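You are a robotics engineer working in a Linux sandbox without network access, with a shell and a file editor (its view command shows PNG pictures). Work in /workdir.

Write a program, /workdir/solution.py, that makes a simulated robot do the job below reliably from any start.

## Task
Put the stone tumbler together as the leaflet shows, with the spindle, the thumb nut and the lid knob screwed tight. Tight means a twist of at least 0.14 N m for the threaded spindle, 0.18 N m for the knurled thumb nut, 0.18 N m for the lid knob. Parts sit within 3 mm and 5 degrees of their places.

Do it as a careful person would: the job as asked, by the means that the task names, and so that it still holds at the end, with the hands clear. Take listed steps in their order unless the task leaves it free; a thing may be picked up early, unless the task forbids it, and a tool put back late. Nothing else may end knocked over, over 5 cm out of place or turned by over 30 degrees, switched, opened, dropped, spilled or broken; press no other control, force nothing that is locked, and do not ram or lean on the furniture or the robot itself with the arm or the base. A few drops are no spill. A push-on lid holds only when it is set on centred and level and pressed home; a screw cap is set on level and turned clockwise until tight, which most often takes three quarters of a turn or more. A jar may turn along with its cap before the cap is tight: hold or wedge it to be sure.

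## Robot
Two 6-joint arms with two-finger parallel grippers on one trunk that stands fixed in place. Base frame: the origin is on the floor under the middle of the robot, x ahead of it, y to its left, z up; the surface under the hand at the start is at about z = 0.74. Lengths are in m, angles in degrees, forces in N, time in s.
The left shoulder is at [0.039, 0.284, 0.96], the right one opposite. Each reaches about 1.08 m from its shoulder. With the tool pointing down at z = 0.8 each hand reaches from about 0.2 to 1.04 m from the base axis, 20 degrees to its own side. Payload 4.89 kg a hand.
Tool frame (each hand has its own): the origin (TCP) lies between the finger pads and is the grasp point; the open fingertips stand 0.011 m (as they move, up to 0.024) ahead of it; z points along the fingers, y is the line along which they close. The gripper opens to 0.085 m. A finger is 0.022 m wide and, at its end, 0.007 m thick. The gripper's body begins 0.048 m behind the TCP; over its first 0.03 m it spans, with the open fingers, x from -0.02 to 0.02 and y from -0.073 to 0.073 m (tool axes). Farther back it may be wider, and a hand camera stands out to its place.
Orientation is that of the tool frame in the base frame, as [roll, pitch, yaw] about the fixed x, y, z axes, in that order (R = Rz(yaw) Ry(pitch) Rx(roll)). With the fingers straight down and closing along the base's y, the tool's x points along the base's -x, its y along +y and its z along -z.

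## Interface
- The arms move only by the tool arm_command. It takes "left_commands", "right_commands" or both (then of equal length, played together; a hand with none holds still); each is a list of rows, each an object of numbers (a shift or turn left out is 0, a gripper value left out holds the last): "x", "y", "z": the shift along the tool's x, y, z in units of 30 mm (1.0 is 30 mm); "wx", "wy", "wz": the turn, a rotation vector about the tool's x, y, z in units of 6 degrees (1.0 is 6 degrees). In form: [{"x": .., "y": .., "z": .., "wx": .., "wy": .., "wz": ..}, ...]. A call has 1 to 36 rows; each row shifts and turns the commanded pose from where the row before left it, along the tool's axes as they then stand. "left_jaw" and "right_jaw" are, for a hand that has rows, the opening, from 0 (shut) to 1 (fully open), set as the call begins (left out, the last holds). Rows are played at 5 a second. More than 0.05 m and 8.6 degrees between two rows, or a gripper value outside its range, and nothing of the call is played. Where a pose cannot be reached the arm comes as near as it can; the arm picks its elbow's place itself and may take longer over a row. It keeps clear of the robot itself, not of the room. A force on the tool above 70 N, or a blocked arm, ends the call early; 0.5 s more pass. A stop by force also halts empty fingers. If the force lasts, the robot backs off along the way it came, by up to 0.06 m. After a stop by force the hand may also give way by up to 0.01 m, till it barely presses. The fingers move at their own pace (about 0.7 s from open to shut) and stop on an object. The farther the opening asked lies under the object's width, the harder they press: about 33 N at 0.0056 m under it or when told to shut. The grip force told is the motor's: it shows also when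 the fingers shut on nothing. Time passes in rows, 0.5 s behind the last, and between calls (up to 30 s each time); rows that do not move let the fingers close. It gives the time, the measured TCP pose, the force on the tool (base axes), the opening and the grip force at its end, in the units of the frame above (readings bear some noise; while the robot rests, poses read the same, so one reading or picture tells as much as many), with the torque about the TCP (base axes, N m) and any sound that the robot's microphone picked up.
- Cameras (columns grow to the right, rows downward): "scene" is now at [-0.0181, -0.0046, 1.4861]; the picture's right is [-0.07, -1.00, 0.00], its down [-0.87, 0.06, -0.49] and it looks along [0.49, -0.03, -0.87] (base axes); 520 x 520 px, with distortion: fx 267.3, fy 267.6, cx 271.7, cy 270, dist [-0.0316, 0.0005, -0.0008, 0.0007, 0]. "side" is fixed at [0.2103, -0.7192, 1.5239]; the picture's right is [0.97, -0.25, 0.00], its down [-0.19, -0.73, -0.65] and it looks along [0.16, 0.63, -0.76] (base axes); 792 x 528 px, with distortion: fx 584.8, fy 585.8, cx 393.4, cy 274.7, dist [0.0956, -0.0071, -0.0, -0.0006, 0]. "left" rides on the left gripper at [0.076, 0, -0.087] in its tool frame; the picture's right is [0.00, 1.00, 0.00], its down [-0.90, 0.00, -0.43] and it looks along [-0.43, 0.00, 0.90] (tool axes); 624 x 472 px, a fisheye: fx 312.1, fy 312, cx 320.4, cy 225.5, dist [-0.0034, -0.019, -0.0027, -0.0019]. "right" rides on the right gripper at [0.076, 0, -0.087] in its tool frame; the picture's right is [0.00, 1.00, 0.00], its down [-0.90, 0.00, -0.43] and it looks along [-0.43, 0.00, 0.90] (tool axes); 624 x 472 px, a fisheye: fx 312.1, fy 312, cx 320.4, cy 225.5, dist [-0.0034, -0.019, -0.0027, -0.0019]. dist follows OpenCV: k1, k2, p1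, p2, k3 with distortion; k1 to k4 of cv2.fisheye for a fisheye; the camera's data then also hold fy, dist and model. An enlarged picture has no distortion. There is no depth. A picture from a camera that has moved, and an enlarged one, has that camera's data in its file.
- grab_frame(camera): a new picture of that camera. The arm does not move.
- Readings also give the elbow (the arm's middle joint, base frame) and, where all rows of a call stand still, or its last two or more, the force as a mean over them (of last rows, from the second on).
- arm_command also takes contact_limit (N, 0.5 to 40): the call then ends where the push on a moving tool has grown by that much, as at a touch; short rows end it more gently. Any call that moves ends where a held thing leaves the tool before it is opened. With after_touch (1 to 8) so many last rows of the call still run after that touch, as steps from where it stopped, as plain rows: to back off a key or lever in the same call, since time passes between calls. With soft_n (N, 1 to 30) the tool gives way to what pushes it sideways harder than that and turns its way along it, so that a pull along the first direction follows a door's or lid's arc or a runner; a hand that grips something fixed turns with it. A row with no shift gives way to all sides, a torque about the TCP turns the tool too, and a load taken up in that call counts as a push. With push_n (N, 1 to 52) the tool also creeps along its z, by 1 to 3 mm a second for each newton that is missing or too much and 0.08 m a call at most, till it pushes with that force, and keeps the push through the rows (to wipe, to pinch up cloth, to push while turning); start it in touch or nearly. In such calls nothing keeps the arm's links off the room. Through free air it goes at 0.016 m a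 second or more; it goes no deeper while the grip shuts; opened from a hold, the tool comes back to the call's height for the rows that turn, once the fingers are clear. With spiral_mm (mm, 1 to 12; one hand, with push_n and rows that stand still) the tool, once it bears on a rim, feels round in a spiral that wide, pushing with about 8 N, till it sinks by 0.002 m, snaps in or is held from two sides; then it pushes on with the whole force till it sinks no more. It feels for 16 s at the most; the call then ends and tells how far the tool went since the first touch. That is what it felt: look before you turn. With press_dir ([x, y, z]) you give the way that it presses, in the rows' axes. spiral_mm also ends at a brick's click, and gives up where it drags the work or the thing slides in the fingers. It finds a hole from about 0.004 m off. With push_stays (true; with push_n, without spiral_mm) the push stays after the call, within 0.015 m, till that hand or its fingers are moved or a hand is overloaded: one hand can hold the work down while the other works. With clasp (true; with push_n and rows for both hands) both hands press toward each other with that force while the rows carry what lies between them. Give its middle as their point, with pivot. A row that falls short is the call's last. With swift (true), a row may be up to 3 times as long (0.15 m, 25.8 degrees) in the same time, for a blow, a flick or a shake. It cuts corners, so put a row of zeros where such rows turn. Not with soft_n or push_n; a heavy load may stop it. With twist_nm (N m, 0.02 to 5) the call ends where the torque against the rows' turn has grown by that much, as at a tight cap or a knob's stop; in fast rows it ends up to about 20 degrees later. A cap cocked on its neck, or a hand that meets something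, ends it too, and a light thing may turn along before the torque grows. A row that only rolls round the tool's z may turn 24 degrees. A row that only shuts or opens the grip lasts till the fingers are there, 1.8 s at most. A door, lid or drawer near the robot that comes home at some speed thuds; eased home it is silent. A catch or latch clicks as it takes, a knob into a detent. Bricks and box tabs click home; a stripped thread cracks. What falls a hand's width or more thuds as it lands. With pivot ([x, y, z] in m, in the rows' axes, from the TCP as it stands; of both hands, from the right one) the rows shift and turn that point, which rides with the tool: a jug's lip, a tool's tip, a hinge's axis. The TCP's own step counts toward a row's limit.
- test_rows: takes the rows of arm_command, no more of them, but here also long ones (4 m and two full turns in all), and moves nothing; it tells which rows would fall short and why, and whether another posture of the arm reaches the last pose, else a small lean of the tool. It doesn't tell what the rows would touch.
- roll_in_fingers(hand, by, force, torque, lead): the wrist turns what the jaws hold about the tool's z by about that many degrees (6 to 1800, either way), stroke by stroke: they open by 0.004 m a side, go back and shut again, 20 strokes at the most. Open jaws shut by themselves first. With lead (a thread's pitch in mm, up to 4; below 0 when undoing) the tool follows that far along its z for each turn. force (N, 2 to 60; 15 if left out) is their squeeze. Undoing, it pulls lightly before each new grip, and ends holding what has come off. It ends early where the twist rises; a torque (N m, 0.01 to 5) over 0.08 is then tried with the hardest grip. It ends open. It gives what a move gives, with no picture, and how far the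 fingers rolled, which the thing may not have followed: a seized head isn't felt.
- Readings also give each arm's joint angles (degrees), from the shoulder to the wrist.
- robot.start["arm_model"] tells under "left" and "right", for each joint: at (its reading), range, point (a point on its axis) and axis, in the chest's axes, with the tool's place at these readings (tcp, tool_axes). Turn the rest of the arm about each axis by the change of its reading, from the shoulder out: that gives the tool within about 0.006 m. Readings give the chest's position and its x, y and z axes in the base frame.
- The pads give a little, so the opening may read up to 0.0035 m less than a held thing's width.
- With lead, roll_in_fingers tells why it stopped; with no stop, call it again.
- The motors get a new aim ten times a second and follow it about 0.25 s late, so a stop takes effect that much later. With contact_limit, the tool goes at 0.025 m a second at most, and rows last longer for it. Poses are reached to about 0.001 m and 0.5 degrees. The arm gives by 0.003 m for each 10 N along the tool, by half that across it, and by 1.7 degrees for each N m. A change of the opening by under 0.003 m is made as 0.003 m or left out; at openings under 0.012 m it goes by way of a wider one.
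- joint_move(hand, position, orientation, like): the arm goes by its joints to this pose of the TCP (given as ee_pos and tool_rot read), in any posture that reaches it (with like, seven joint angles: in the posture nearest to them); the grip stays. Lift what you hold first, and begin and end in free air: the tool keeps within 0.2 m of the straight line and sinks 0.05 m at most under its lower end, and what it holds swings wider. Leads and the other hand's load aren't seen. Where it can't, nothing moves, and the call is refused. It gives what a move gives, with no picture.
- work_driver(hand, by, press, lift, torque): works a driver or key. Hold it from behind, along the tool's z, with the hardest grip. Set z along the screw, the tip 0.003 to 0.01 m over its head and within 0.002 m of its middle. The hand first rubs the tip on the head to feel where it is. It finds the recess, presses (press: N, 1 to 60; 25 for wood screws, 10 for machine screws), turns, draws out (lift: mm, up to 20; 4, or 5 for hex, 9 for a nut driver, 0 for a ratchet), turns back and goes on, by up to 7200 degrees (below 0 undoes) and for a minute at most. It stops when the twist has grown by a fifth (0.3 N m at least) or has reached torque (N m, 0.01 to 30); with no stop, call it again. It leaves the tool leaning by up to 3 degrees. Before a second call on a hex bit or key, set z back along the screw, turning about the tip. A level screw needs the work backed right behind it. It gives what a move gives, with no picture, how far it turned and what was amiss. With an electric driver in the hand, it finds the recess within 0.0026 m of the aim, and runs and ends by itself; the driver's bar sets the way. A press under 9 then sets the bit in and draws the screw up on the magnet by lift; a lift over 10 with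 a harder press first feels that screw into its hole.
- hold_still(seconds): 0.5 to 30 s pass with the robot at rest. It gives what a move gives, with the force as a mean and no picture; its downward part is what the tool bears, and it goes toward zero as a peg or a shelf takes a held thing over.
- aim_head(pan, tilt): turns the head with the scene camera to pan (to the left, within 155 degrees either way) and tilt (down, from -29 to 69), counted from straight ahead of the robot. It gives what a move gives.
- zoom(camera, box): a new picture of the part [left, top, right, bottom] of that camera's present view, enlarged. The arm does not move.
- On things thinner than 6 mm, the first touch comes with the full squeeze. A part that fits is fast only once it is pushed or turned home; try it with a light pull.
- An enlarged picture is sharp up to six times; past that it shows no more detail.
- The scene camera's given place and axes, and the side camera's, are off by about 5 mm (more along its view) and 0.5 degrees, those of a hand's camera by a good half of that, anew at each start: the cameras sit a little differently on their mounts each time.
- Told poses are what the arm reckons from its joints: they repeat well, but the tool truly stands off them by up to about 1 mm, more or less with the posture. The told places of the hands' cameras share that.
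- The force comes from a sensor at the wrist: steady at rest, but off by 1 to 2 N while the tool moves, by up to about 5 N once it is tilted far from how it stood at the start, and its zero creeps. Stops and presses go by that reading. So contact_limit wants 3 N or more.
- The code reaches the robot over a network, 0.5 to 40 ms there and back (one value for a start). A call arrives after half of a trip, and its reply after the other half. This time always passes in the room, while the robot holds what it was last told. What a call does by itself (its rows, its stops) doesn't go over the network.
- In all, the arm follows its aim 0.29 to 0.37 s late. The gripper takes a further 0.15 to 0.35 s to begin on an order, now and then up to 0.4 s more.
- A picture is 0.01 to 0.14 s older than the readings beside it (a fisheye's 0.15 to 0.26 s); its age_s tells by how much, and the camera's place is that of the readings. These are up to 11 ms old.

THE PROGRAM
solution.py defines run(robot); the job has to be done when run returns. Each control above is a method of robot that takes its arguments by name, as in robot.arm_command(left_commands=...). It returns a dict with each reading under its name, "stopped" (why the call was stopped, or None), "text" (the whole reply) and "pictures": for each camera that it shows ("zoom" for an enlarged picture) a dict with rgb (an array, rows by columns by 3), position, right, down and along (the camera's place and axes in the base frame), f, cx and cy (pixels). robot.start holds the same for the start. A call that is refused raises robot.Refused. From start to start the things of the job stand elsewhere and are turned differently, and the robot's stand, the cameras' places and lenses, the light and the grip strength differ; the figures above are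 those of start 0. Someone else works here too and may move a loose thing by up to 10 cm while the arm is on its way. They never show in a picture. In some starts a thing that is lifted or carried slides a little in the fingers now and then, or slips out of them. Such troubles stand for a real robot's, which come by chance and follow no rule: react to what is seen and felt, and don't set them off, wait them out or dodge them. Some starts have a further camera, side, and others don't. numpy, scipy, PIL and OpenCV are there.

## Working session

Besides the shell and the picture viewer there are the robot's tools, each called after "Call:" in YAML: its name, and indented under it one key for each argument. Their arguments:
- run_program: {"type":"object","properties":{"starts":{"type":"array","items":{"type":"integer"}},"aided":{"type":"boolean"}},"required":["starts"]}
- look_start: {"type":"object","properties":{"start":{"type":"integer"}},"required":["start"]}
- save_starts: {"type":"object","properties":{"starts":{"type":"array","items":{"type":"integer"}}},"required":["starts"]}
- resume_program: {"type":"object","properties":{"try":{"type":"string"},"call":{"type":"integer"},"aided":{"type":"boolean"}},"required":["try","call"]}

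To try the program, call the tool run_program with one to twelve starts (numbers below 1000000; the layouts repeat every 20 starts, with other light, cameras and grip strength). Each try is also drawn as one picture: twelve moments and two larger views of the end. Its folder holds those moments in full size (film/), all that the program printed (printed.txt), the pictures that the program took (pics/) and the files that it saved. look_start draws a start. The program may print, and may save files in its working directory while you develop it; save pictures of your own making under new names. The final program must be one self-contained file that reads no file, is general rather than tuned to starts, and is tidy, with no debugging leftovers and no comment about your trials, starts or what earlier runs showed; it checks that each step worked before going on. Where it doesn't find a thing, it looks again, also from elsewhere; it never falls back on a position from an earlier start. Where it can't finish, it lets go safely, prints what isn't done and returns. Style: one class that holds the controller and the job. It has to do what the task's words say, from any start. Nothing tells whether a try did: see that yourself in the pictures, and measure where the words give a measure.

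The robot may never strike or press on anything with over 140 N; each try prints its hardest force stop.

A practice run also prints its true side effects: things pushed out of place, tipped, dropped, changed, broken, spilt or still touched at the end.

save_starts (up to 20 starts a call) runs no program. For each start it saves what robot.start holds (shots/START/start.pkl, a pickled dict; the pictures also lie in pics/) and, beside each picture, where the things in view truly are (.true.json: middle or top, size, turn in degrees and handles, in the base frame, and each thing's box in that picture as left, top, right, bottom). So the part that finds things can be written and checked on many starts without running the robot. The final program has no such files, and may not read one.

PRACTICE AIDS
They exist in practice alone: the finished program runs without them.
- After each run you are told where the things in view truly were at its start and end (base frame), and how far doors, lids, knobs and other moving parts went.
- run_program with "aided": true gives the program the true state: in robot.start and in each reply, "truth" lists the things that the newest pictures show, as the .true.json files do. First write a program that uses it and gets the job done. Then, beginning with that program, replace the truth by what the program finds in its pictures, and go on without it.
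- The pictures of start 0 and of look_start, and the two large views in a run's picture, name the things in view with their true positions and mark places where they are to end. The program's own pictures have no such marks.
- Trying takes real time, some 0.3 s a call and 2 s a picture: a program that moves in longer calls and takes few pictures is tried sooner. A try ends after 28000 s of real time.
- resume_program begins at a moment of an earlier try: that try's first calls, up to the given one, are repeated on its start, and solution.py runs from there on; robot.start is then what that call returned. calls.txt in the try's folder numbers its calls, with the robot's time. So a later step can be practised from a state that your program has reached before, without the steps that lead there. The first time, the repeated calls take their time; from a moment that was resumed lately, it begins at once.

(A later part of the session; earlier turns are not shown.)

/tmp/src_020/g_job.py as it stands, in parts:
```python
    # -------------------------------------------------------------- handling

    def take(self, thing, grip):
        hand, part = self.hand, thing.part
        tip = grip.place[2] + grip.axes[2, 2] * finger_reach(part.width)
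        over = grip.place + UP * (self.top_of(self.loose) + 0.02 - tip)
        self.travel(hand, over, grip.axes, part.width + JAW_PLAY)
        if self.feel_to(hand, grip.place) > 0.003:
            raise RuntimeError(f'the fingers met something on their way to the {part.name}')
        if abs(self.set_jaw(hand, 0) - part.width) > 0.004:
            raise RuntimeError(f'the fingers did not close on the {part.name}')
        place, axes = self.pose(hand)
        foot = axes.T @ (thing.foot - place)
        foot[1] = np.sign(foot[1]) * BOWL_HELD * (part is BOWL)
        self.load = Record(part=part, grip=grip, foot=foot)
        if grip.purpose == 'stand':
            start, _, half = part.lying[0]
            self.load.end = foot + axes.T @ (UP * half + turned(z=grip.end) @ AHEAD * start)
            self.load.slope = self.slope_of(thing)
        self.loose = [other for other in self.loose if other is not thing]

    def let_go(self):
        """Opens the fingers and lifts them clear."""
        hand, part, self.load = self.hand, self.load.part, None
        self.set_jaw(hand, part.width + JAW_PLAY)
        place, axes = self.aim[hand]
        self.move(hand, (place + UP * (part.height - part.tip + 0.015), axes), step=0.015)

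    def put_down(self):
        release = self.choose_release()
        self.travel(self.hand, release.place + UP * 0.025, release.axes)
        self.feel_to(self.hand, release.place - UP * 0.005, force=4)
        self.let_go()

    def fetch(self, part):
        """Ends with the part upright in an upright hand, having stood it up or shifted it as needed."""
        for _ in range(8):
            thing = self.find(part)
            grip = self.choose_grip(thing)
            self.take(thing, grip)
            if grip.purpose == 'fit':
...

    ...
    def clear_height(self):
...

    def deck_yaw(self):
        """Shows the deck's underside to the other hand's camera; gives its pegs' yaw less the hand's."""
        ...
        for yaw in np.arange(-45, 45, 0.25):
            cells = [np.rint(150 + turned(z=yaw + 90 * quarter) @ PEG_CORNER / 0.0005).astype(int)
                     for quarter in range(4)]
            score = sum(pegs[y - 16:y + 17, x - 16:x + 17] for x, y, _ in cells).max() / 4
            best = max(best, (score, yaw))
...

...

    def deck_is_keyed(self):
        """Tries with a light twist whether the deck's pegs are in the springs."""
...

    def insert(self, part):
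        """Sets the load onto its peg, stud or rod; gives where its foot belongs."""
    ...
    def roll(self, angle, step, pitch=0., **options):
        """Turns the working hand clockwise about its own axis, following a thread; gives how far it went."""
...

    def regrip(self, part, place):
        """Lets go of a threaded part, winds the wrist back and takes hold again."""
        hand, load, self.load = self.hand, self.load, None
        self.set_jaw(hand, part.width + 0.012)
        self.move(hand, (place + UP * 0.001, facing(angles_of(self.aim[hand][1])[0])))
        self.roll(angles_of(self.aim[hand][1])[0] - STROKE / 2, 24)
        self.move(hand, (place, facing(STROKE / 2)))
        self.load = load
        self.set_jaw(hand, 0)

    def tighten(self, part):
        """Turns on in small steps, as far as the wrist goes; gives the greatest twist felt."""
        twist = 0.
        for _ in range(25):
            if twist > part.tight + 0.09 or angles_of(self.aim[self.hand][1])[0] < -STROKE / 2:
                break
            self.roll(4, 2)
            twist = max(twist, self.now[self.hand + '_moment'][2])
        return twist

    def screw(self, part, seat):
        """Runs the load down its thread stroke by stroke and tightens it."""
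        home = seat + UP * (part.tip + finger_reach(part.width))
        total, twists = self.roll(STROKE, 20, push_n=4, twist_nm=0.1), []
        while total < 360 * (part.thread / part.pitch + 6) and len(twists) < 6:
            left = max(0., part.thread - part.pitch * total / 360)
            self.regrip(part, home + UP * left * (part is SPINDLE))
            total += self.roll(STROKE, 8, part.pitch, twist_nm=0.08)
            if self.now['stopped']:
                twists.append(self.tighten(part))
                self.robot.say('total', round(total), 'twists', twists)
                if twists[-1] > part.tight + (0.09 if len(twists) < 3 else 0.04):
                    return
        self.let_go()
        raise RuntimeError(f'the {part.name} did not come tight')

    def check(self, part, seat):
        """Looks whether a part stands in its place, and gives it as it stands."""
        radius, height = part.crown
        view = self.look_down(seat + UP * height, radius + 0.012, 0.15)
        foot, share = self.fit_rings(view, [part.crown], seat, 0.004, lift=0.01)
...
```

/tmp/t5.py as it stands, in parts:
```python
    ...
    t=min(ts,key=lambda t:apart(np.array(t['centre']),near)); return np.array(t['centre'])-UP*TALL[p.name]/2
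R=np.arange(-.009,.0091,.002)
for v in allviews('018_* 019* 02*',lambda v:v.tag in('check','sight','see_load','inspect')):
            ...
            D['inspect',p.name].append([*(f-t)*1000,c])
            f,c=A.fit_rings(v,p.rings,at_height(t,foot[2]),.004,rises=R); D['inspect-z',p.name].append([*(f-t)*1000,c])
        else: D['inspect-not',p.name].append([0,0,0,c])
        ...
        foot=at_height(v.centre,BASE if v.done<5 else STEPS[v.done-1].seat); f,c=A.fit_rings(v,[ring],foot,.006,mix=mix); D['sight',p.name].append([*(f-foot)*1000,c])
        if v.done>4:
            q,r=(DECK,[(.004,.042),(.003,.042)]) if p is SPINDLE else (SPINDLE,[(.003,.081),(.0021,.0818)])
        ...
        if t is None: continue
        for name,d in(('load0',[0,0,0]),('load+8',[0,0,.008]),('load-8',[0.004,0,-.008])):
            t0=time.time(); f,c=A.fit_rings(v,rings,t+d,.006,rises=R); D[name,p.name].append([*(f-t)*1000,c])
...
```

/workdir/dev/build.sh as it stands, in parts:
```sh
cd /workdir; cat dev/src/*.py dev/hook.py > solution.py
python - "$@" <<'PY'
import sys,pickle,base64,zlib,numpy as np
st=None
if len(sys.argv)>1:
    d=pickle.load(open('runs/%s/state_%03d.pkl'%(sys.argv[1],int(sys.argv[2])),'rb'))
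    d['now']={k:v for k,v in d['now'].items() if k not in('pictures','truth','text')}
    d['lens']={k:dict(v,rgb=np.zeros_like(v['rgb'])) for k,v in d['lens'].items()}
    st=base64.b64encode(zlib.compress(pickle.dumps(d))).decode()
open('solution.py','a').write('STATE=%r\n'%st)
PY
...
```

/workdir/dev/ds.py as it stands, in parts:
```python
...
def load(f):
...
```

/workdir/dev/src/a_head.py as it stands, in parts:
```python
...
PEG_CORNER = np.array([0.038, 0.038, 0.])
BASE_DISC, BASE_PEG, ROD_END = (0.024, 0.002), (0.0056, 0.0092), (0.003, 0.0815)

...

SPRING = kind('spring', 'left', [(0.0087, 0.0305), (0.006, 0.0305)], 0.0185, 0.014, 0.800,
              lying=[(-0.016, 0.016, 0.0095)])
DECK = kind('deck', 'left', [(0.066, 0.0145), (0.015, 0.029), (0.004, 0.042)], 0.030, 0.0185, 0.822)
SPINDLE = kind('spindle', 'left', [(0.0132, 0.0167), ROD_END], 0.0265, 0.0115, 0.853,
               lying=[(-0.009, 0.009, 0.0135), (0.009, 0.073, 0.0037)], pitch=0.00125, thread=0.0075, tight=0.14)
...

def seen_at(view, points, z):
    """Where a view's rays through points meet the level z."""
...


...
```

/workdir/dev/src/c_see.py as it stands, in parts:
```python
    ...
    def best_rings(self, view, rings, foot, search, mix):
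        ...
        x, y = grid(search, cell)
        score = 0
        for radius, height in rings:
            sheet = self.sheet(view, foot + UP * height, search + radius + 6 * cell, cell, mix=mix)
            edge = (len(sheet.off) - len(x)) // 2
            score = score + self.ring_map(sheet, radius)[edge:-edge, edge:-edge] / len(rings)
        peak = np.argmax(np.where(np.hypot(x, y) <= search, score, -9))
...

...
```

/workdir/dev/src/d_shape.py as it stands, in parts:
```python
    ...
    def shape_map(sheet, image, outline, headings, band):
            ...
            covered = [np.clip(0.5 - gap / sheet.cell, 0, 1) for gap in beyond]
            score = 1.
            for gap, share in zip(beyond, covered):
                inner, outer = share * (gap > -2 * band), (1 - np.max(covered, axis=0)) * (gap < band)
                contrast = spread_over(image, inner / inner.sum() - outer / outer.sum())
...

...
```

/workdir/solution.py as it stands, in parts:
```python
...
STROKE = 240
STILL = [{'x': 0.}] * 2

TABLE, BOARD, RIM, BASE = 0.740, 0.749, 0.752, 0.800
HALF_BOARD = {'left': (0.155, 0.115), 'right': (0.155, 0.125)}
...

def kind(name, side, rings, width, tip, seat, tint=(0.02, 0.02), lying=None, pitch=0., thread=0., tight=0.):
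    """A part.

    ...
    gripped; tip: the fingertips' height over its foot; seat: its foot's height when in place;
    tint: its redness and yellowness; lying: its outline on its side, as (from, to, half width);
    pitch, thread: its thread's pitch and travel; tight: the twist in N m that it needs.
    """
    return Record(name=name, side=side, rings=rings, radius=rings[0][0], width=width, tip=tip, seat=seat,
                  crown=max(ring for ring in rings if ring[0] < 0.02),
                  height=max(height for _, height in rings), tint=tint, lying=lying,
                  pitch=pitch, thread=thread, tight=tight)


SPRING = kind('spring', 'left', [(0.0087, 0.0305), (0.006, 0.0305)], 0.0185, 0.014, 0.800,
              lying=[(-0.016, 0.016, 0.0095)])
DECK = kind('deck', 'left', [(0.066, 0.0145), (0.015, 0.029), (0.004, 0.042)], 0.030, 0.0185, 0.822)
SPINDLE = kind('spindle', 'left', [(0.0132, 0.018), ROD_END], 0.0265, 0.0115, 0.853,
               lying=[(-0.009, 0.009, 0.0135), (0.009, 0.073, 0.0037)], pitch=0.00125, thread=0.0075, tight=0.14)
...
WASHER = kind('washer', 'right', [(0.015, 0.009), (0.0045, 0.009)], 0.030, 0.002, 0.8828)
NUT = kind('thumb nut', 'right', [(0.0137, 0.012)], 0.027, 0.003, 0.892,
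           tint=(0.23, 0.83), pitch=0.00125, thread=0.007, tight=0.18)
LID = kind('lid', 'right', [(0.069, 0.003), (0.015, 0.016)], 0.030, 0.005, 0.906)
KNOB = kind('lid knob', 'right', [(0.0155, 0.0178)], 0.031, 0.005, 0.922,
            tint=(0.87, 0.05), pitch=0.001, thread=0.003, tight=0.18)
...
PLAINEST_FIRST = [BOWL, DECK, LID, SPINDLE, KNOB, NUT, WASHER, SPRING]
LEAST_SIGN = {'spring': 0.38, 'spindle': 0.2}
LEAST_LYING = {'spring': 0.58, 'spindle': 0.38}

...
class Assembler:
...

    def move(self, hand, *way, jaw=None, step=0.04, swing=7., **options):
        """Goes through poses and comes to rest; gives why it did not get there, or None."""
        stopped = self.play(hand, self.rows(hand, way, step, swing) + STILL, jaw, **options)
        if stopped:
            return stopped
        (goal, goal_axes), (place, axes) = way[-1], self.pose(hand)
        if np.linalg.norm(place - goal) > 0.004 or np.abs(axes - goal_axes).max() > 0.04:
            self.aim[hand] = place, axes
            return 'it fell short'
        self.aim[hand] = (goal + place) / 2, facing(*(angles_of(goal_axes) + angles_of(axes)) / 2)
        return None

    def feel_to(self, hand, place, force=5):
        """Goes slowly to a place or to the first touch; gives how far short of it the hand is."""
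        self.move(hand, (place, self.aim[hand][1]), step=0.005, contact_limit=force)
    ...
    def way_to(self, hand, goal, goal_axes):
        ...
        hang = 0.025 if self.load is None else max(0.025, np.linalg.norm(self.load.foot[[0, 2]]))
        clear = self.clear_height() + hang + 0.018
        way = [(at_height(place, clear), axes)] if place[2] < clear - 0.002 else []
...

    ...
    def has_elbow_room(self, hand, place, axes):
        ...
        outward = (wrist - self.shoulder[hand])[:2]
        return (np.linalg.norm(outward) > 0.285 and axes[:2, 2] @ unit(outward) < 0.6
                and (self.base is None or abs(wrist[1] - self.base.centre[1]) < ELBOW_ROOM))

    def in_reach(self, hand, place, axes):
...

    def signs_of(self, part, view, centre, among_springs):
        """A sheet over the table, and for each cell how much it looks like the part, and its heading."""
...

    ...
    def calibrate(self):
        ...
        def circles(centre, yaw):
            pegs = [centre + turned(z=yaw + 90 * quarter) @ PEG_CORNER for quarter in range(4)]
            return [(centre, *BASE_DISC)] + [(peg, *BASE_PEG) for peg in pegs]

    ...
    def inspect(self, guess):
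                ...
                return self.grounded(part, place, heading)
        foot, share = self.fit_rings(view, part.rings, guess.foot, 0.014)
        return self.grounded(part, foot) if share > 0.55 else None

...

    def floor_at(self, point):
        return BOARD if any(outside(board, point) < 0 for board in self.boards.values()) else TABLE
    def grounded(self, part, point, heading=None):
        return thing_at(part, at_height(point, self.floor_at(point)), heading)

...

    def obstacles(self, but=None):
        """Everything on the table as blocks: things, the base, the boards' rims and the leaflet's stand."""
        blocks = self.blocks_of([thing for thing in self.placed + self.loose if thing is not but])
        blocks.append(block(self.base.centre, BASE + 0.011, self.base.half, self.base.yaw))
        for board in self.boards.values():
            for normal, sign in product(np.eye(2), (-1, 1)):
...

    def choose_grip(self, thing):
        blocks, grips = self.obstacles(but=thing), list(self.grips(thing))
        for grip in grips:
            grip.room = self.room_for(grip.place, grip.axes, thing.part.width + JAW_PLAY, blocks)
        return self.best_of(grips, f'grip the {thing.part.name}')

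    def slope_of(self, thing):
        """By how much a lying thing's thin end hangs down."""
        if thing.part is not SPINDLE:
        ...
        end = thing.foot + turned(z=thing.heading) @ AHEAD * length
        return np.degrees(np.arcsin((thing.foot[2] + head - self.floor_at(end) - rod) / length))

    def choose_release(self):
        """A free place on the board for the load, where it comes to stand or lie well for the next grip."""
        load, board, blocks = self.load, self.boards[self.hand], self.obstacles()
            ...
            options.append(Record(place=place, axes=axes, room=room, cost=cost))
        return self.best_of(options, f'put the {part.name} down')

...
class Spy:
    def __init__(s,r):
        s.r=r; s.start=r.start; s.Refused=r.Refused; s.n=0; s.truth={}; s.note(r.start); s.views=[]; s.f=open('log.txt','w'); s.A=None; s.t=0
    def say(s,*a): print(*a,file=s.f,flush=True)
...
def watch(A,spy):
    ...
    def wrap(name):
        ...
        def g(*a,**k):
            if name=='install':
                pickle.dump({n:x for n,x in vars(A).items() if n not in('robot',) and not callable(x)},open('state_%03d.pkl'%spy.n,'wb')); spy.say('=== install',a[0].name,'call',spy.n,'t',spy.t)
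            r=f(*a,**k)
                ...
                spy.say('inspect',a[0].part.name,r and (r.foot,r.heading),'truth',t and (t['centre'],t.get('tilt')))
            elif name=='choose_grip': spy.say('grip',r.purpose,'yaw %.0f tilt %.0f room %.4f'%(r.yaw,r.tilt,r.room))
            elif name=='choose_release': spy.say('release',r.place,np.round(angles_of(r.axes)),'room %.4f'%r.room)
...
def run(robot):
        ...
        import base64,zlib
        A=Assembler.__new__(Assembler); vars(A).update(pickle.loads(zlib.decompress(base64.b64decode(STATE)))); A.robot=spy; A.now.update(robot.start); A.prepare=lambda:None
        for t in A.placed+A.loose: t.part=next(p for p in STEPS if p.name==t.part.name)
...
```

```bash
cd /workdir && python - <<'E'
import sys; sys.path.insert(0,'dev')
from ed import *
rep("        score = 0\n        for radius, height in rings:\n            sheet = self.sheet(view, foot + UP * height, search","        score = 1.\n        for radius, height in rings:\n            sheet = self.sheet(view, foot + UP * height, search")
rep("score = score + self.ring_map(sheet, radius)[edge:-edge, edge:-edge] / len(rings)","score = score * self.ring_map(sheet, radius)[edge:-edge, edge:-edge].clip(0.01) ** (1 / len(rings))")
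rep("[(0.0132, 0.0167), ROD_END]","[(0.0132, 0.0167), (0.0021, 0.0818)]")
rep("(0.004, 0.042)]","(0.003, 0.042)]")
rep("BASE_DISC, BASE_PEG, ROD_END = (0.024, 0.002), (0.0056, 0.0092), (0.003, 0.0815)","BASE_DISC, BASE_PEG = (0.024, 0.002), (0.0056, 0.0092)")
rep("[(0.0087, 0.0305), (0.006, 0.0305)]","[(0.0087, 0.032), (0.006, 0.032)]")
E
sed -i "s/if v.done>4:/if 0:/; s/for name,d in(('load0',\[0,0,0\]),('load+8',\[0,0,.008\]),/for name,d in(/; s/('load-8',\[0.004,0,-.008\]))/('load-8',[0.004,0,-.008]),)/; s/R=np.arange(-.009,.0091,.002)/R=np.arange(-.009,.0091,.002); R2=np.arange(-.004,.013,.002)/; s/.004,rises=R)/.004,rises=R2)/g" /tmp/t5.py; python /tmp/t5.py | grep -v sight; sed -n 245,262p runs/020_start6/log.txt | cut -c1-170
```

```text
('check', 'lid knob')      4 mean [-0.   0.1  1. ] min [-0.22 -0.24  0.8   0.94] max [0.11 0.53 1.18 0.95]
('check', 'spindle')       6 mean [-0.1  0.2 -0.1] min [-1.02 -0.54 -0.42  0.67] max [0.96 0.88 0.18 0.83]
('check', 'spring')        31 mean [ 0.1  0.  -0.4] min [-1.03 -0.89 -8.61  0.93] max [1.69 0.84 3.21 0.97]
('check', 'thumb nut')     5 mean [ 0.8 -0.6  9.7] min [-0.04 -1.54  2.55  0.62] max [ 1.77  0.42 15.11  0.72]
('check', 'washer')        6 mean [ 0.2 -0.4  1. ] min [-0.37 -1.54  0.85  0.79] max [1.09 0.61 1.39 0.87]
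('inspect', 'bowl')        10 mean [ 0.1 -0.   0.5] min [-0.63 -0.67  0.5   0.92] max [0.96 0.79 0.5  0.97]
('inspect', 'deck')        12 mean [-0.4 -0.1  0. ] min [-1.97 -0.95  0.    0.59] max [0.46 0.5  0.   0.83]
('inspect', 'lid')         7 mean [-0.4 -0.1  0. ] min [-0.97 -0.63  0.    0.93] max [0.34 0.23 0.   0.96]
('inspect', 'lid knob')    7 mean [ 0.  -0.1  0.5] min [-0.15 -0.49  0.5   0.93] max [0.23 0.41 0.5  0.95]
('inspect', 'spindle')     12 mean [-0.3 -0.1  0. ] min [-1.58 -0.72  0.    0.65] max [0.55 0.52 0.   0.85]
('inspect', 'spring')      51 mean [0.  0.2 0. ] min [-1.22 -0.3   0.    0.9 ] max [1.39 0.85 0.   0.97]
('inspect', 'thumb nut')   11 mean [-0.2 -0.1  0. ] min [-0.8  -0.5   0.    0.79] max [0.81 0.73 0.   0.83]
('inspect', 'washer')      10 mean [ 0.2 -0.   0.5] min [-0.32 -0.66  0.5   0.98] max [0.88 1.17 0.5  0.99]
('inspect-not', 'deck')    1 mean [0. 0. 0.] min [0.   0.   0.   0.63] max [0.   0.   0.   0.63]
('inspect-not', 'lid knob') 4 mean [0. 0. 0.] min [0.   0.   0.   0.15] max [0.   0.   0.   0.19]
('inspect-not', 'spindle') 33 mean [0. 0. 0.] min [0.   0.   0.   0.14] max [0.  0.  0.  0.4]
('inspect-not', 'spring')  3 mean [0. 0. 0.] min [0.   0.   0.   0.24] max [0.   0.   0.   0.32]
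('inspect-z', 'bowl')      10 mean [-0.  -0.   1.5] min [-0.74 -0.66  1.25  0.93] max [0.79 0.78 1.75 0.96]
('inspect-z', 'deck')      12 mean [-0.4 -0.1 -0.9] min [-2.11 -0.68 -2.09  0.59] max [0.69 0.5  0.21 0.84]
('inspect-z', 'lid')       7 mean [-0.4 -0.1  0.3] min [-0.92 -0.63  0.04  0.93] max [0.27 0.22 0.71 0.96]
('inspect-z', 'lid knob')  7 mean [ 0.  -0.1  1.4] min [-0.17 -0.49  1.08  0.93] max [0.24 0.43 1.76 0.95]
('inspect-z', 'spindle')   12 mean [-0.3 -0.1 -0.1] min [-1.55 -0.74 -0.94  0.67] max [0.57 0.6  1.6  0.86]
('inspect-z', 'spring')    51 mean [0.  0.2 0.4] min [-1.21 -0.34 -5.76  0.9 ] max [1.1  0.87 3.71 0.97]
('inspect-z', 'thumb nut') 11 mean [-0.2 -0.1  0.2] min [-0.8  -0.49 -0.15  0.79] max [0.81 0.74 0.48 0.83]
('inspect-z', 'washer')    10 mean [ 0.2 -0.   1.1] min [-0.31 -0.65  0.65  0.98] max [0.88 1.17 1.77 0.99]
('load-8', 'bowl')         9 mean [ 0.2  1.2 -0.9] min [-0.92  0.56 -1.07  0.7 ] max [ 1.09  1.94 -0.6   0.72]
('load-8', 'deck')         11 mean [ 0.1  0.2 -0.3] min [-1.1  -0.23 -0.93  0.54] max [1.05 0.61 0.2  0.62]
('load-8', 'lid')          7 mean [ 0.   0.  -0.1] min [-0.57 -0.69 -0.31  0.65] max [1.01 0.48 0.12 0.71]
('load-8', 'lid knob')     7 mean [-0.1  0.4  0. ] min [-0.9  -0.35 -0.84  0.76] max [0.41 1.19 0.56 0.85]
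('load-8', 'spindle')      11 mean [-0.6  1.2 -0.2] min [-1.47  0.5  -1.16  0.44] max [0.11 1.78 0.34 0.6 ]
('load-8', 'thumb nut')    8 mean [-0.3  0.2 -0. ] min [-0.82 -0.37 -0.51  0.71] max [0.49 0.79 0.73 0.84]
('load-8', 'washer')       8 mean [ 0.1 -0.1  0.4] min [-0.97 -0.62  0.04  0.69] max [1.28 0.35 1.26 0.76]
#260 t507 l n2 [0.4927 0.0198 0.8894] [120.  -0.   0.] F [-0.3, 0.3, 0.6] Mz 0.0 w 0.0268   
#261 t518 l n32 [0.4923 0.0197 0.8891] [-120.   -0.    0.] F [-0.3, -0.1, -0.6] Mz 0.01 w 0.0268 {'twist_nm': 0.08}  
#262 t519 l n2 [0.4922 0.0198 0.89  ] [-120.   -0.    0.] F [-0.2, 0.1, -0.6] Mz 0.0 w 0.0393   
#263 t520 l n3 [0.4922 0.0198 0.89  ] [-120.   -0.    0.] F [-0.3, 0.0, -0.4] Mz -0.01 w 0.0393   
#264 t524 l n13 [0.4917 0.0201 0.8908] [120.   0.   0.] F [-0.3, -0.4, 0.2] Mz 0.0 w 0.0393   
#265 t525 l n3 [0.4918 0.0188 0.8887] [120.   0.  -0.] F [-0.4, -0.4, -0.4] Mz 0.0 w 0.0393   
#266 t526 l n2 [0.4919 0.0188 0.8888] [120.   0.  -0.] F [-0.3, -0.3, -0.3] Mz 0.0 w 0.026   
#267 t534 l n32 [0.4915 0.0199 0.8882] [-104.   -0.   -0.] F [-0.8, 0.9, 0.0] Mz -0.1 w 0.0255 {'twist_nm': 0.08} stopped in row 30 (left hand): the torque grew by the am
#268 t536 l n4 [0.4918 0.0198 0.8881] [-108.   -0.   -0.] F [0.5, 0.8, 0.6] Mz 0.17 w 0.0255   
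#269 t537 l n4 [0.4918 0.0198 0.8881] [-112.   -0.   -0.] F [-0.4, -0.1, 0.7] Mz 0.21 w 0.0255   
#270 t538 l n4 [0.4918 0.0199 0.8882] [-115.   -0.   -0.] F [-0.3, -0.7, -0.1] Mz 0.22 w 0.0255   
#271 t540 l n4 [0.4917 0.0199 0.8882] [-120.   -0.   -0.] F [-0.9, -0.2, -0.1] Mz 0.22 w 0.0255   
#272 t541 l n4 [0.4917 0.0199 0.8884] [-123.   -0.   -0.] F [0.0, -0.2, 0.3] Mz 0.41 w 0.0255   
total 2143 twists [0.41]
#273 t543 l n2 [0.4917 0.0199 0.8884] [-124.   -0.    0.] F [-0.2, -0.1, -0.3] Mz 0.0 w 0.0432   
#274 t546 l n11 [0.4913 0.0198 0.9734] [-124.   -0.    0.] F [0.1, -0.7, -0.2] Mz -0.02 w 0.0432   
#276 t552 l n29 [0.5673 0.0187 0.9331] [-1.  0. -0.] F [-0.3, -0.3, -0.2] Mz -0.01 w 0.0848   
check spindle [ 0.2809 -0.2418 -1.6186] 1.0
```

```bash
cd /workdir && python - <<'E'
import glob,re
for f in sorted(glob.glob('runs/019*/log.txt')+glob.glob('runs/020*/log.txt')):
    seq=[];part='';z=0
    for l in open(f):
        if l.startswith('=== install'): part=l[12:].split(' call')[0]
        m=re.match(r'#\d+ t\d+ . n(\d+) \[.*?\] \[\s*(\S+).*Mz (\S+) w (\S+)',l)
        if m and 'twist_nm' in l: seq=['%s@%s'%(m[3],m[2]),'|']
        elif m and m[1]=='4': seq.append(m[3])
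        if l.startswith('total'): print(f[5:16],part,l.split()[1],' '.join(seq))
E
```

```text
019_start1/ spindle 2148.9002617985907 -0.05@-109. |
019_start1/ thumb nut 2128.7988655241124 -0.03@-90. |
019_start1/ lid knob 1104.2998254665874 -0.06@-25. |
020_start0/ spindle 2150 -0.16@-110. | 0.12 0.05 0.04
020_start0/ spindle 2151 -0.17@119. | 0.16 0.21 0.2 0.24
020_start3/ spindle 2155 -0.07@-116. | 0.11 0.12
020_start3/ spindle 2158 -0.12@118. | 0.04 0.05 0.07 0.14 0.15 0.17 0.2 0.22 0.23 0.29
020_start3/ thumb nut 2156 -0.11@-116. | 0.1 0.13
020_start3/ thumb nut 2157 -0.09@119. | 0.0 -0.08 0.06 0.12 0.13 0.14 0.16 0.19 0.18 0.2 0.24 0.28
020_start3/ lid knob 1072 -0.05@9. | 0.1 0.12 0.16 0.16 0.2 0.22 0.28
020_start4/ spindle 2152 -0.08@-112. | 0.1 0.13 0.19
020_start4/ spindle 2153 -0.14@119. | 0.05 0.05 0.01 0.06 0.17 0.18 0.25
020_start4/ thumb nut 2133 -0.1@-93. | 0.07 0.09 0.09 0.14 0.15 0.15 0.16
020_start4/ thumb nut 2148 -0.21@104. | 0.19 0.21 0.23 0.23 0.26 0.22 0.3
020_start4/ lid knob 1095 -0.09@-16. | 0.08 0.11 0.13 0.19 0.22 0.27 0.28
020_start6/ spindle 2143 -0.1@-104. | 0.17 0.21 0.22 0.22 0.41
020_start6/ thumb nut 2142 -0.13@-101. | 0.15 0.18 0.19 0.19 0.23
020_start6/ thumb nut 2143 -0.18@119. | -0.05 0.09 0.21 0.22 0.25 0.27 0.28
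020_start7/ spindle 2148 -0.07@-108. | 0.19 0.23 0.23 0.25
020_start7/ thumb nut 2124 -0.1@-85. | 0.1 0.13 0.11 0.12 0.14 0.18 0.2 0.2 0.2
020_start7/ thumb nut 2124 -0.01@120. | 0.26 0.27 0.29
020_start7/ lid knob 1091 -0.1@-10. | 0.14 0.17 0.18 0.16 0.15 0.18 0.21 0.26 0.32
020_start8/ spindle 2145 -0.04@-106. | 0.1 0.15 0.19 0.22
020_start8/ spindle 2147 -0.27@118. | 0.05 0.23 0.3
020_start8/ thumb nut 2128 -0.09@-88. | 0.12 0.13 0.14 0.16 0.2 0.22 0.23 0.24 0.24
020_start8/ thumb nut 2129 -0.25@119. | 0.2 0.28
020_start8/ lid knob 1085 -0.1@-5. | 0.13 0.16 0.17 0.12 0.1 0.09 0.13 0.22 0.25 0.27 0.27 0.35
```

```bash
cd /workdir && python - <<'E'
import sys; sys.path.insert(0,'dev')
from ed import *
# ---- head
rep("STILL = [{'x': 0.}] * 2","STILL = [{'x': 0.}] * 2\nTRIES = 8\nCLEAR = 0.42")
rep("def kind(name, side, rings, width, tip, seat, tint=(0.02, 0.02), lying=None, pitch=0., thread=0., tight=0.):",
    "def kind(name, side, rings, width, tip, seat, slack=0.004, tint=(0.02, 0.02), lying=None,\n         pitch=0., thread=0., tight=0.):")
rep("""    tint: its redness and yellowness;""","""    slack: how far over that it may be let go; tint: its redness and yellowness;
   """)
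rep("tip=tip, seat=seat,\n","tip=tip, seat=seat,\n                  slack=slack,\n")
rep("0.0185, 0.014, 0.800,","0.0185, 0.014, 0.800, slack=0.0077,")
rep("0.0265, 0.0115, 0.853,","0.0265, 0.0115, 0.853, slack=0.0097,")
rep("0.027, 0.003, 0.892,","0.027, 0.003, 0.892, slack=0.02,")
rep("0.031, 0.005, 0.922,","0.031, 0.005, 0.922, slack=0.01,")
rep("LEAST_SIGN = {'spring': 0.38, 'spindle': 0.2}\n","")
rep('''def seen_at(''','''def pegs_of(centre, yaw):
    """The four corners at which the springs stand."""
    return [centre + turned(z=yaw + 90 * quarter) @ PEG_CORNER for quarter in range(4)]


def seen_at(''')
rep("""            pegs = [centre + turned(z=yaw + 90 * quarter) @ PEG_CORNER for quarter in range(4)]
            return [(centre, *BASE_DISC)] + [(peg, *BASE_PEG) for peg in pegs]""","""            return [(centre, *BASE_DISC)] + [(peg, *BASE_PEG) for peg in pegs_of(centre, yaw)]""")
rep("""            cells = [np.rint(150 + turned(z=yaw + 90 * quarter) @ PEG_CORNER / 0.0005).astype(int)
                     for quarter in range(4)]
""","""            cells = np.rint(150 + np.array(pegs_of(0., yaw)) / 0.0005).astype(int)
""")
method('move','''
    def move(self, hand, *way, jaw=None, step=0.04, swing=7., **options):
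        """Goes through poses and comes to rest; gives why it did not get there, or None."""
        goal, goal_axes = way[-1]
        for poses in (way, way[-1:]):
            stopped = self.play(hand, self.rows(hand, poses, step, swing) + STILL, jaw, **options)
            if stopped:
                return stopped
            place, axes = self.aim[hand] = self.pose(hand)
            if np.linalg.norm(place - goal) < 0.003 and np.abs(axes - goal_axes).max() < 0.04:
                self.aim[hand] = (goal + place) / 2, facing(*(angles_of(goal_axes) + angles_of(axes)) / 2)
                return None
        return 'it fell short'
''')
rep("""        return (np.linalg.norm(outward) > 0.285 and axes[:2, 2] @ unit(outward) < 0.6
""","""        return (np.linalg.norm(outward) > 0.285 and axes[:2, 2] @ unit(outward) < 0.6
                and abs(angles_of(axes)[0]) < 170
""")
method('signs_of','''
    def signs_of(self, part, view, centre):
        """A sheet round centre; for each cell, how much it looks like the part, and its heading if lying."""
        def level(height):
            return self.sheet(view, centre + UP * height, SURVEYED, 0.001, mix=TONES)

        disc = np.hypot(*grid(part.radius + 0.002, 0.001)) <= part.radius + 0.001
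        sheet = level(0.014 if part.lying else part.rings[0][1])
        heading = np.full(sheet.off.shape, np.nan)
        if part is SPRING:
            return sheet, 1.45 * spread_over(self.metal(sheet), disc / disc.sum()), heading
        rings = part.rings[:1 if part is SPINDLE else 2]
        edges = np.mean([self.ring_map(level(height), radius) for radius, height in rings], axis=0)
        score = np.sqrt((edges * spread_over(self.likeness(sheet, part.tint), disc / disc.sum())).clip(0))
        if part is SPINDLE:
            shape, shape_heading = self.shape_map(sheet, self.metal(sheet), part.lying, range(0, 360, 5), 0.005)
            score, heading = np.maximum(score, 2.2 * shape), np.where(2.2 * shape > score, shape_heading, heading)
        return sheet, score, heading
''')
rep("TRIES = 8\n","TRIES = 8\nSURVEYED = 0.23\n")
method('survey','''
    def is_surveyed(self, view, centre, points):
        """Which points count in a view round centre: those on the tumbler's top, or else the open table."""
        if centre[2] > BOARD:
            return outside(self.plate_under(centre), points) < 0
        board = self.boards[self.hand]
        along = (points - board.centre) @ board.axes[:, 0]
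        hidden = [outside(self.base, seen_at(view, points, z)) < 0.005 for z in (BASE, self.tumbler_top())]
        return ((np.abs(points - centre).max(-1) <= SURVEYED) & ~np.any(hidden, axis=0)
                & (along > -board.half[0] - 0.06) & (along < board.half[0] + 0.02))

    def survey(self, centre, parts):
        """Looks over the surface round centre and notes which of the parts are where."""
        view = self.look_down(centre, SURVEYED + 0.01, 0.45)
        if view is None:
            return []
        self.loose = [thing for thing in self.loose if thing.part in STEPS[len(self.placed):]
                      and not (thing.part in parts and self.is_surveyed(view, centre, thing.foot))]
        known = len(self.loose)
        for part in [part for part in PLAINEST_FIRST if part in parts]:
            sheet, score, heading = self.signs_of(part, view, centre)
            score = score * self.is_surveyed(view, centre, sheet.points)
            for _ in range(parts.count(part)):
                for box in self.blocks_of(self.placed + self.loose):
                    score = score * (outside(box, sheet.points) > 0.01 if box.radius < 0.03 else 1)
                peak = np.unravel_index(np.argmax(score), score.shape)
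                if score[peak] > 0.55:
                    lying = None if np.isnan(heading[peak]) else heading[peak]
                    self.loose.append(self.grounded(part, sheet.points[peak], lying))
        return self.loose[known:]
''')
rep("""        foot, share = self.fit_rings(view, part.rings, guess.foot, 0.014)
        return self.grounded(part, foot) if share > 0.55 else None""","""        foot, clarity = self.fit_rings(view, part.rings, guess.foot, 0.014)
        return self.grounded(part, foot) if clarity > 0.5 else None""")
method('find','''
    def find(self, part, on_tumbler):
        """Looks for a part that can be gripped, on its own board and then all over the table.

        With on_tumbler, it first looks whether one has fallen on the tumbler. Gives it and its grip.
        """
        own, other = part.side, OTHER[part.side]
        views = [(own, at_height(self.base.centre, self.plate_under(self.base.centre).top))] * on_tumbler
        views += [(hand, at_height(self.boards[hand].centre, BOARD) + [ahead, SIDE[hand] * aside, 0.])
                  for hand, ahead, aside in ((own, 0., 0.), (own, 0., 0.15), (own, -0.06, -0.2),
                                             (other, -0.03, -0.05), (other, 0., 0.15))]
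        for hand, centre in views:
            self.work_with(hand)
            parts = [later for later in STEPS[len(self.placed):]
                     if later is part or (later.side == hand and centre[2] <= BOARD)]
            for guess in self.survey(centre, parts):
                thing = guess.part is part and self.inspect(guess)
                if thing:
                    guess.foot, guess.heading = thing.foot, thing.heading
                    grip = self.choose_grip(guess)
                    if grip:
                        return guess, grip
        raise RuntimeError(f'no {part.name} was found that can be gripped')

    def follow_base(self):
        """Looks for the base anew, and reckons what is on it to have moved along."""
        old, seen = self.base, self.find_base()
        turn = wrapped(seen.yaw - old.yaw, 90)
        if apart(seen.centre, old.centre) > 0.003 or abs(turn) > 3:
            self.base = block(seen.centre, BASE, old.half, old.yaw + turn)
            for thing in self.placed:
                thing.foot = seen.centre + turned(z=turn) @ (thing.foot - old.centre)
''')
method('floor_at','''
    def plate_under(self, point, but=None):
        """The topmost of the flat things over a point of the table, as a block."""
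        plates = [block(point, TABLE, radius=1.), self.base, *self.boards.values()]
        plates += [block(thing.foot, thing.foot[2] + thing.part.rings[0][1], radius=thing.part.radius)
                   for thing in self.placed + self.loose if thing.part in (DECK, LID) and thing.part is not but]
        return max((plate for plate in plates if outside(plate, point) < 0), key=lambda plate: plate.top)
''')
rep("at_height(point, self.floor_at(point))","at_height(point, self.plate_under(point, but=part).top)")
rep("""        return np.degrees(np.arcsin((thing.foot[2] + head - self.floor_at(end) - rod) / length))""",
"""        drop = min(thing.foot[2] - self.plate_under(end).top, BOARD - TABLE)
        return np.degrees(np.arcsin((max(drop, TABLE - BOARD) + head - rod) / length))""")
rep("""        blocks.append(block(self.base.centre, BASE + 0.011, self.base.half, self.base.yaw))
""","""        blocks += [self.base] + [block(peg, PEG_TOP, radius=0.007) for peg in pegs_of(self.base.centre, self.base.yaw)]
""")
rep("TABLE, BOARD, RIM, BASE = 0.740, 0.749, 0.752, 0.800","TABLE, BOARD, RIM, BASE, PEG_TOP = 0.740, 0.749, 0.752, 0.800, 0.811")
rep('''    def obstacles(self''','''    def tumbler_top(self):
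        return max(PEG_TOP, self.top_of(self.placed))

    def obstacles(self''')
rep("clear = self.clear_height() + hang + 0.018","clear = max(self.tumbler_top(), self.top_of(self.loose)) + hang + 0.018")
method('best_of','''
    def best_of(self, options):
        """The roomiest and cheapest of options that the arm reaches, if there is one."""
        options = sorted((option for option in options if option.room > 0),
                         key=lambda option: option.cost - min(option.room, 0.012))
        return next((option for option in options[:40] if self.in_reach(self.hand, option.place, option.axes)), None)
''')
method('choose_grip','''
    def choose_grip(self, thing):
        blocks = [box for box in self.obstacles(but=thing) if box.top > thing.foot[2] + 0.0025]
        grips = list(self.grips(thing))
        for grip in grips:
            grip.room = self.room_for(grip.place, grip.axes, thing.part.width + JAW_PLAY, blocks)
        return self.best_of(grips)
''')
rep("""return self.best_of(options, f'put the {part.name} down')""","""return self.best_of(options) or grip""")
rep('''"""A free place on the board for the load, where it comes to stand or lie well for the next grip."""''','''"""A free place on the board where the load stands or lies well for the next grip, or else its old one."""''')
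E
python - <<'E'
import re
s=open('/workdir/dev/src/g_job.py').read()
def grab(name):
    return re.search(r'^    def %s\(.*?(?=^    (def |@|# ---)|\Z)'%name,s,re.S|re.M)[0].rstrip('\n')+'\n'
new='''    # -------------------------------------------------------------- handling

    def take(self, thing, grip):
        hand, part = self.hand, thing.part
        tip = grip.place[2] + grip.axes[2, 2] * finger_reach(part.width)
        over = grip.place + UP * (self.top_of(self.loose + [thing]) + 0.02 - tip)
        self.travel(hand, over, grip.axes, part.width + JAW_PLAY)
        if self.feel_to(hand, grip.place) > 0.003:
            raise RuntimeError(f'the fingers met something on their way to the {part.name}')
        if abs(self.set_jaw(hand, 0) - part.width) > 0.004:
            self.let_go(part)
            raise RuntimeError(f'the fingers did not close on the {part.name}')
        place, axes = self.pose(hand)
        foot = axes.T @ (thing.foot - place)
        foot[1] = np.sign(foot[1]) * BOWL_HELD * (part is BOWL)
        self.load = Record(part=part, grip=grip, foot=foot)
        if grip.purpose == 'stand':
            start, _, half = part.lying[0]
            self.load.end = foot + axes.T @ (UP * half + turned(z=grip.end) @ AHEAD * start)
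            self.load.slope = self.slope_of(thing)
        self.loose = [other for other in self.loose if other is not thing]

    def let_go(self, part):
        """Opens the fingers and lifts them clear."""
        self.load = None
        self.set_jaw(self.hand, part.width + JAW_PLAY)
        place, axes = self.aim[self.hand]
        self.move(self.hand, (place + UP * (part.height - part.tip + 0.015), axes), step=0.015)

    def put_down(self):
        release = self.choose_release()
        self.travel(self.hand, release.place + UP * 0.025, release.axes)
        self.feel_to(self.hand, release.place - UP * 0.01, force=4)
        self.let_go(self.load.part)

    def fetch(self, part, on_tumbler):
        """Ends with the part upright in an upright hand, having stood it up or shifted it as needed."""
        for _ in range(TRIES):
            thing, grip = self.find(part, on_tumbler)
            self.take(thing, grip)
            if grip.purpose == 'fit':
                return
            self.put_down()
            on_tumbler = False
        raise RuntimeError(f'the {part.name} would not stand within reach')

    def load_foot(self):
        place, axes = self.pose(self.hand)
        return place + axes @ self.load.foot

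    def see_load(self):
        """Looks whether the load has slid in the fingers."""
        part, expected, (place, axes) = self.load.part, self.load_foot(), self.pose(self.hand)
        rings = [ring for ring in part.rings if ring[0] > HALF_FINGER]
        if rings:
            view = self.look(self.hand, expected + UP * rings[0][1], part.radius + 0.015)
            foot, clarity = self.fit_rings(view, rings, expected, 0.006, rises=np.arange(-0.012, 0.013, 0.002))
            self.robot.say('load', part.name, 'expected', self.load.foot, 'seen', axes.T @ (foot - place), round(clarity, 2))
            self.robot.held(part, place, axes)
            slide = foot - expected
            if clarity > 0.35:
                self.load.foot = self.load.foot + axes.T @ np.where(np.abs(slide) > 0.0025, slide, 0)

    # ------------------------------------------------------------ assembling

    def seat_of(self, part):
        """Where the next part's foot belongs, going by the base or by the last part."""
        if part is SPRING:
            return pegs_of(self.base.centre, self.base.yaw)[len(self.placed)]
        return at_height(self.base.centre if part is DECK else self.placed[-1].foot, part.seat)

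    def sight(self, part):
        """Where the load's foot belongs, as seen from straight over the peg, stud or rod that takes it."""
        if part in (SPRING, DECK):
            marks = [(BASE, BASE_PEG if part is SPRING else BASE_DISC, 0.006, GREEN)]
        else:
            last, stub = self.placed[-1].part, DECK if part is SPINDLE else SPINDLE
            marks = [(last.seat, last.crown, 0.006, COLOURS), (stub.seat, stub.rings[-1], 0.003, COLOURS)]
        seat, seen = self.seat_of(part), False
        place = seat - DOWN @ self.mount[self.hand][0] + AHEAD * 0.012 * (part is DECK)
        top = max(self.tumbler_top(), self.top_of(self.loose))
        self.travel(self.hand, at_height(place, top + self.load.foot[2] + 0.02), DOWN)
        level, (radius, height), _, _ = marks[0]
        view = self.look(self.hand, at_height(seat, level + height), radius + 0.012)
        for level, ring, search, mix in marks:
            foot, clarity = self.fit_rings(view, [ring], at_height(seat, level), search, mix)
            self.robot.say('sight', part.name, foot, round(clarity, 2))
            if clarity > CLEAR:
                seat, seen = at_height(foot, part.seat), True
        if not seen:
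            self.put_down()
            self.follow_base()
            raise RuntimeError(f'the place for the {part.name} was not where it had been')
        return seat

'''+grab('deck_yaw').replace("""        place, axes = self.pose(hand)
        foot, axes = place + axes @ self.load.foot, axes @ DOWN
""","""        foot, axes = self.load_foot(), self.pose(hand)[1] @ DOWN
""")+'\n'+grab('deck_is_keyed')+'''
    def lower(self, seat):
        """Lowers the load, feeling round for the way in where it is held up; gives whether it went in."""
        hand, part = self.hand, self.load.part

        def short():
            return self.load_foot()[2] - seat[2]

        for _ in range(3):
            self.feel_to(hand, self.aim[hand][0] - UP * (short() + 0.003))
            if short() > part.thread + 0.0025:
                self.see_load()
            before = short()
            self.robot.say('short by', round(before, 4))
            if before < part.thread + 0.0025:
                break
            self.play(hand, STILL, push_n=8, spiral_mm=3)
            if short() > before - 0.0035:
                break
        return short() < part.slack and (part is not DECK or self.deck_is_keyed())

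    def insert(self, part):
        """Sets the load onto its peg, stud or rod; gives where its foot belongs."""
        axes = DOWN
        if part is DECK:
            corners = np.array([complex(*spring.foot[:2]) for spring in self.placed])
            springs_yaw = np.angle(-np.sum((corners - corners.mean()) ** 4), deg=True) / 4
            axes = facing(wrapped(springs_yaw - self.deck_yaw(), 90))
        for _ in range(2):
            seat = self.sight(part)
            self.see_load()
            self.travel(self.hand, at_height(seat, self.tumbler_top() + 0.008) - axes @ self.load.foot, axes)
            if self.lower(seat):
                return seat
        raise RuntimeError(f'the {part.name} would not go into its place')

'''+grab('roll')+'''
    def regrip(self, part, place):
        """Lets go of a threaded part, winds the wrist back and takes hold again; gives the twist read while free."""
        hand, load, self.load = self.hand, self.load, None
        self.set_jaw(hand, part.width + 0.012)
        self.move(hand, (place + UP * 0.001, facing(angles_of(self.aim[hand][1])[0])))
        self.roll(angles_of(self.aim[hand][1])[0] - STROKE / 2, 24)
        self.move(hand, (place, facing(STROKE / 2)))
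        idle, self.load = self.now[hand + '_moment'][2], load
        self.set_jaw(hand, 0)
        return idle

    def tighten(self, enough):
        """Turns on in small steps till the twist is enough; gives the greatest that held for two steps."""
        twist, last = 0., 0.
        while twist < enough and angles_of(self.aim[self.hand][1])[0] > -STROKE / 2:
            went = self.roll(4, 2)
            felt = self.now[self.hand + '_moment'][2]
            twist, last = max(twist, (felt + last) / 2), felt
            if went < 1:
                break
        return twist

    def screw(self, part, seat):
        """Runs the load down its thread stroke by stroke and tightens it."""
        home = seat + UP * (part.tip + finger_reach(part.width))
        left = min(self.load_foot()[2] - seat[2], part.thread)
        left -= part.pitch * self.roll(STROKE / 2, 12, push_n=4, twist_nm=0.1) / 360
        seated = 0
        for _ in range(int(360 / STROKE * part.thread / part.pitch) + TRIES):
            idle = max(0., self.regrip(part, home + UP * max(left, 0.) * (part is SPINDLE)))
            if not seated:
                step = 8 if left > 1.5 * part.pitch else 4
                left -= part.pitch * self.roll(STROKE, step, part.pitch, twist_nm=0.08) / 360
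                if not self.now['stopped']:
                    continue
            twist = self.tighten(idle + part.tight + 0.08) - idle
            self.robot.say('left', round(left, 4), 'idle', idle, 'twists', round(twist, 3))
            if twist > part.tight + (0.075 if seated < 2 else 0.035):
                return
            seated += twist > 0.08
        raise RuntimeError(f'the {part.name} did not come tight')

    def seen_on_seat(self, part):
        """The part as it sits on the peg, stud or rod that takes it, if a slanting look shows it there."""
        seat = self.seat_of(part)
        view = self.look_down(seat + UP * part.rings[0][1], 0.11, 0.18 + part.radius / 2)
        rises = np.arange(-0.002, self.tumbler_top() - part.seat, 0.002)
        foot, clarity = self.fit_rings(view, part.rings, seat, 0.003, rises=rises) if view else (seat, 0.)
        self.robot.say('on seat', part.name, (foot - seat) * 1000, round(clarity, 2))
        return thing_at(part, foot) if clarity > 0.5 else None

    def check(self, part, seat):
        """Looks whether a part stands in its place, and gives it as it stands."""
        view = self.look_down(seat + UP * part.rings[0][1], part.radius + 0.012, 0.14 + 1.5 * part.radius)
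        foot, clarity = self.fit_rings(view, part.rings, seat, 0.004, rises=(-0.002, 0., 0.002)) if view else (seat, 0.)
        self.robot.say('check', part.name, (foot - seat) * 1000, round(clarity, 2))
        if clarity < CLEAR:
            raise RuntimeError(f'the {part.name} is not in its place')
        return thing_at(part, at_height(foot, part.seat))

    def install(self, look_back):
        """Fits the next part. With look_back, it first looks whether an earlier try left it on the tumbler."""
        part = STEPS[len(self.placed)]
        thing = look_back and self.seen_on_seat(part)
        if thing:
            seat = at_height(thing.foot, part.seat)
            self.take(thing, next(grip for grip in self.grips(thing) if grip.yaw == grip.tilt == 0))
        else:
            self.fetch(part, look_back)
        if not (thing and self.lower(seat)):
            seat = self.insert(part)
        try:
            if part.pitch:
                self.screw(part, seat)
        finally:
            self.let_go(part)
        self.seen_on_seat(part)
        self.placed.append(self.check(part, seat))

    # --------------------------------------------------------------- the job

    def prepare(self, _):
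        """Finds the base and the boards, and puts both hands' cameras right."""
        self.work_with('left')
        self.base = self.find_base()
        for hand in HANDS:
            self.work_with(hand)
            if not self.calibrate():
                raise RuntimeError('the base was not seen clearly')
            self.boards[hand] = self.find_board()

    def withdraw(self, _):
        for hand in HANDS:
            self.park(hand)

    def persist(self, step):
        """Tries a step with empty hands till it works, every other time looking back; gives whether it did."""
        for attempt in range(TRIES):
            try:
                if self.load:
                    self.put_down()
                step(attempt % 2 == 1)
                return True
            except (RuntimeError, self.robot.Refused) as trouble:
                self.robot.say('TROUBLE', trouble)
                print(f'Trouble: {trouble}.')
        return False

    def run(self):
        going = self.persist(self.prepare)
        while going and len(self.placed) < len(STEPS):
            going = self.persist(self.install)
        if not self.persist(self.withdraw):
            print('The hands are not clear.')
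        undone = ', '.join(part.name for part in STEPS[len(self.placed):])
        print(f'Not done: {undone}.' if undone else 'The tumbler is put together.')
'''
open('/workdir/dev/src/g_job.py','w').write(new)
import sys; sys.path.insert(0,'dev')
from ed import *
rep("spy.say('=== install',a[0].name,","spy.say('=== install',STEPS[len(A.placed)].name,")
rep("elif name=='choose_grip': spy.say(","elif name=='choose_grip': spy.say('no grip') if not r else spy.say(")
rep("A.prepare=lambda:None","A.prepare=lambda _:None")
rep("        thing = look_back and self.seen_on_seat(part)\n","        look_back = look_back or self.robot.always\n        thing = look_back and self.seen_on_seat(part)\n")
rep("s.A=None;","s.A=None; s.always=True;")
E
sh dev/build.sh; python -m pyflakes solution.py 2>/dev/null | head
```

```text
1103 solution.py
```

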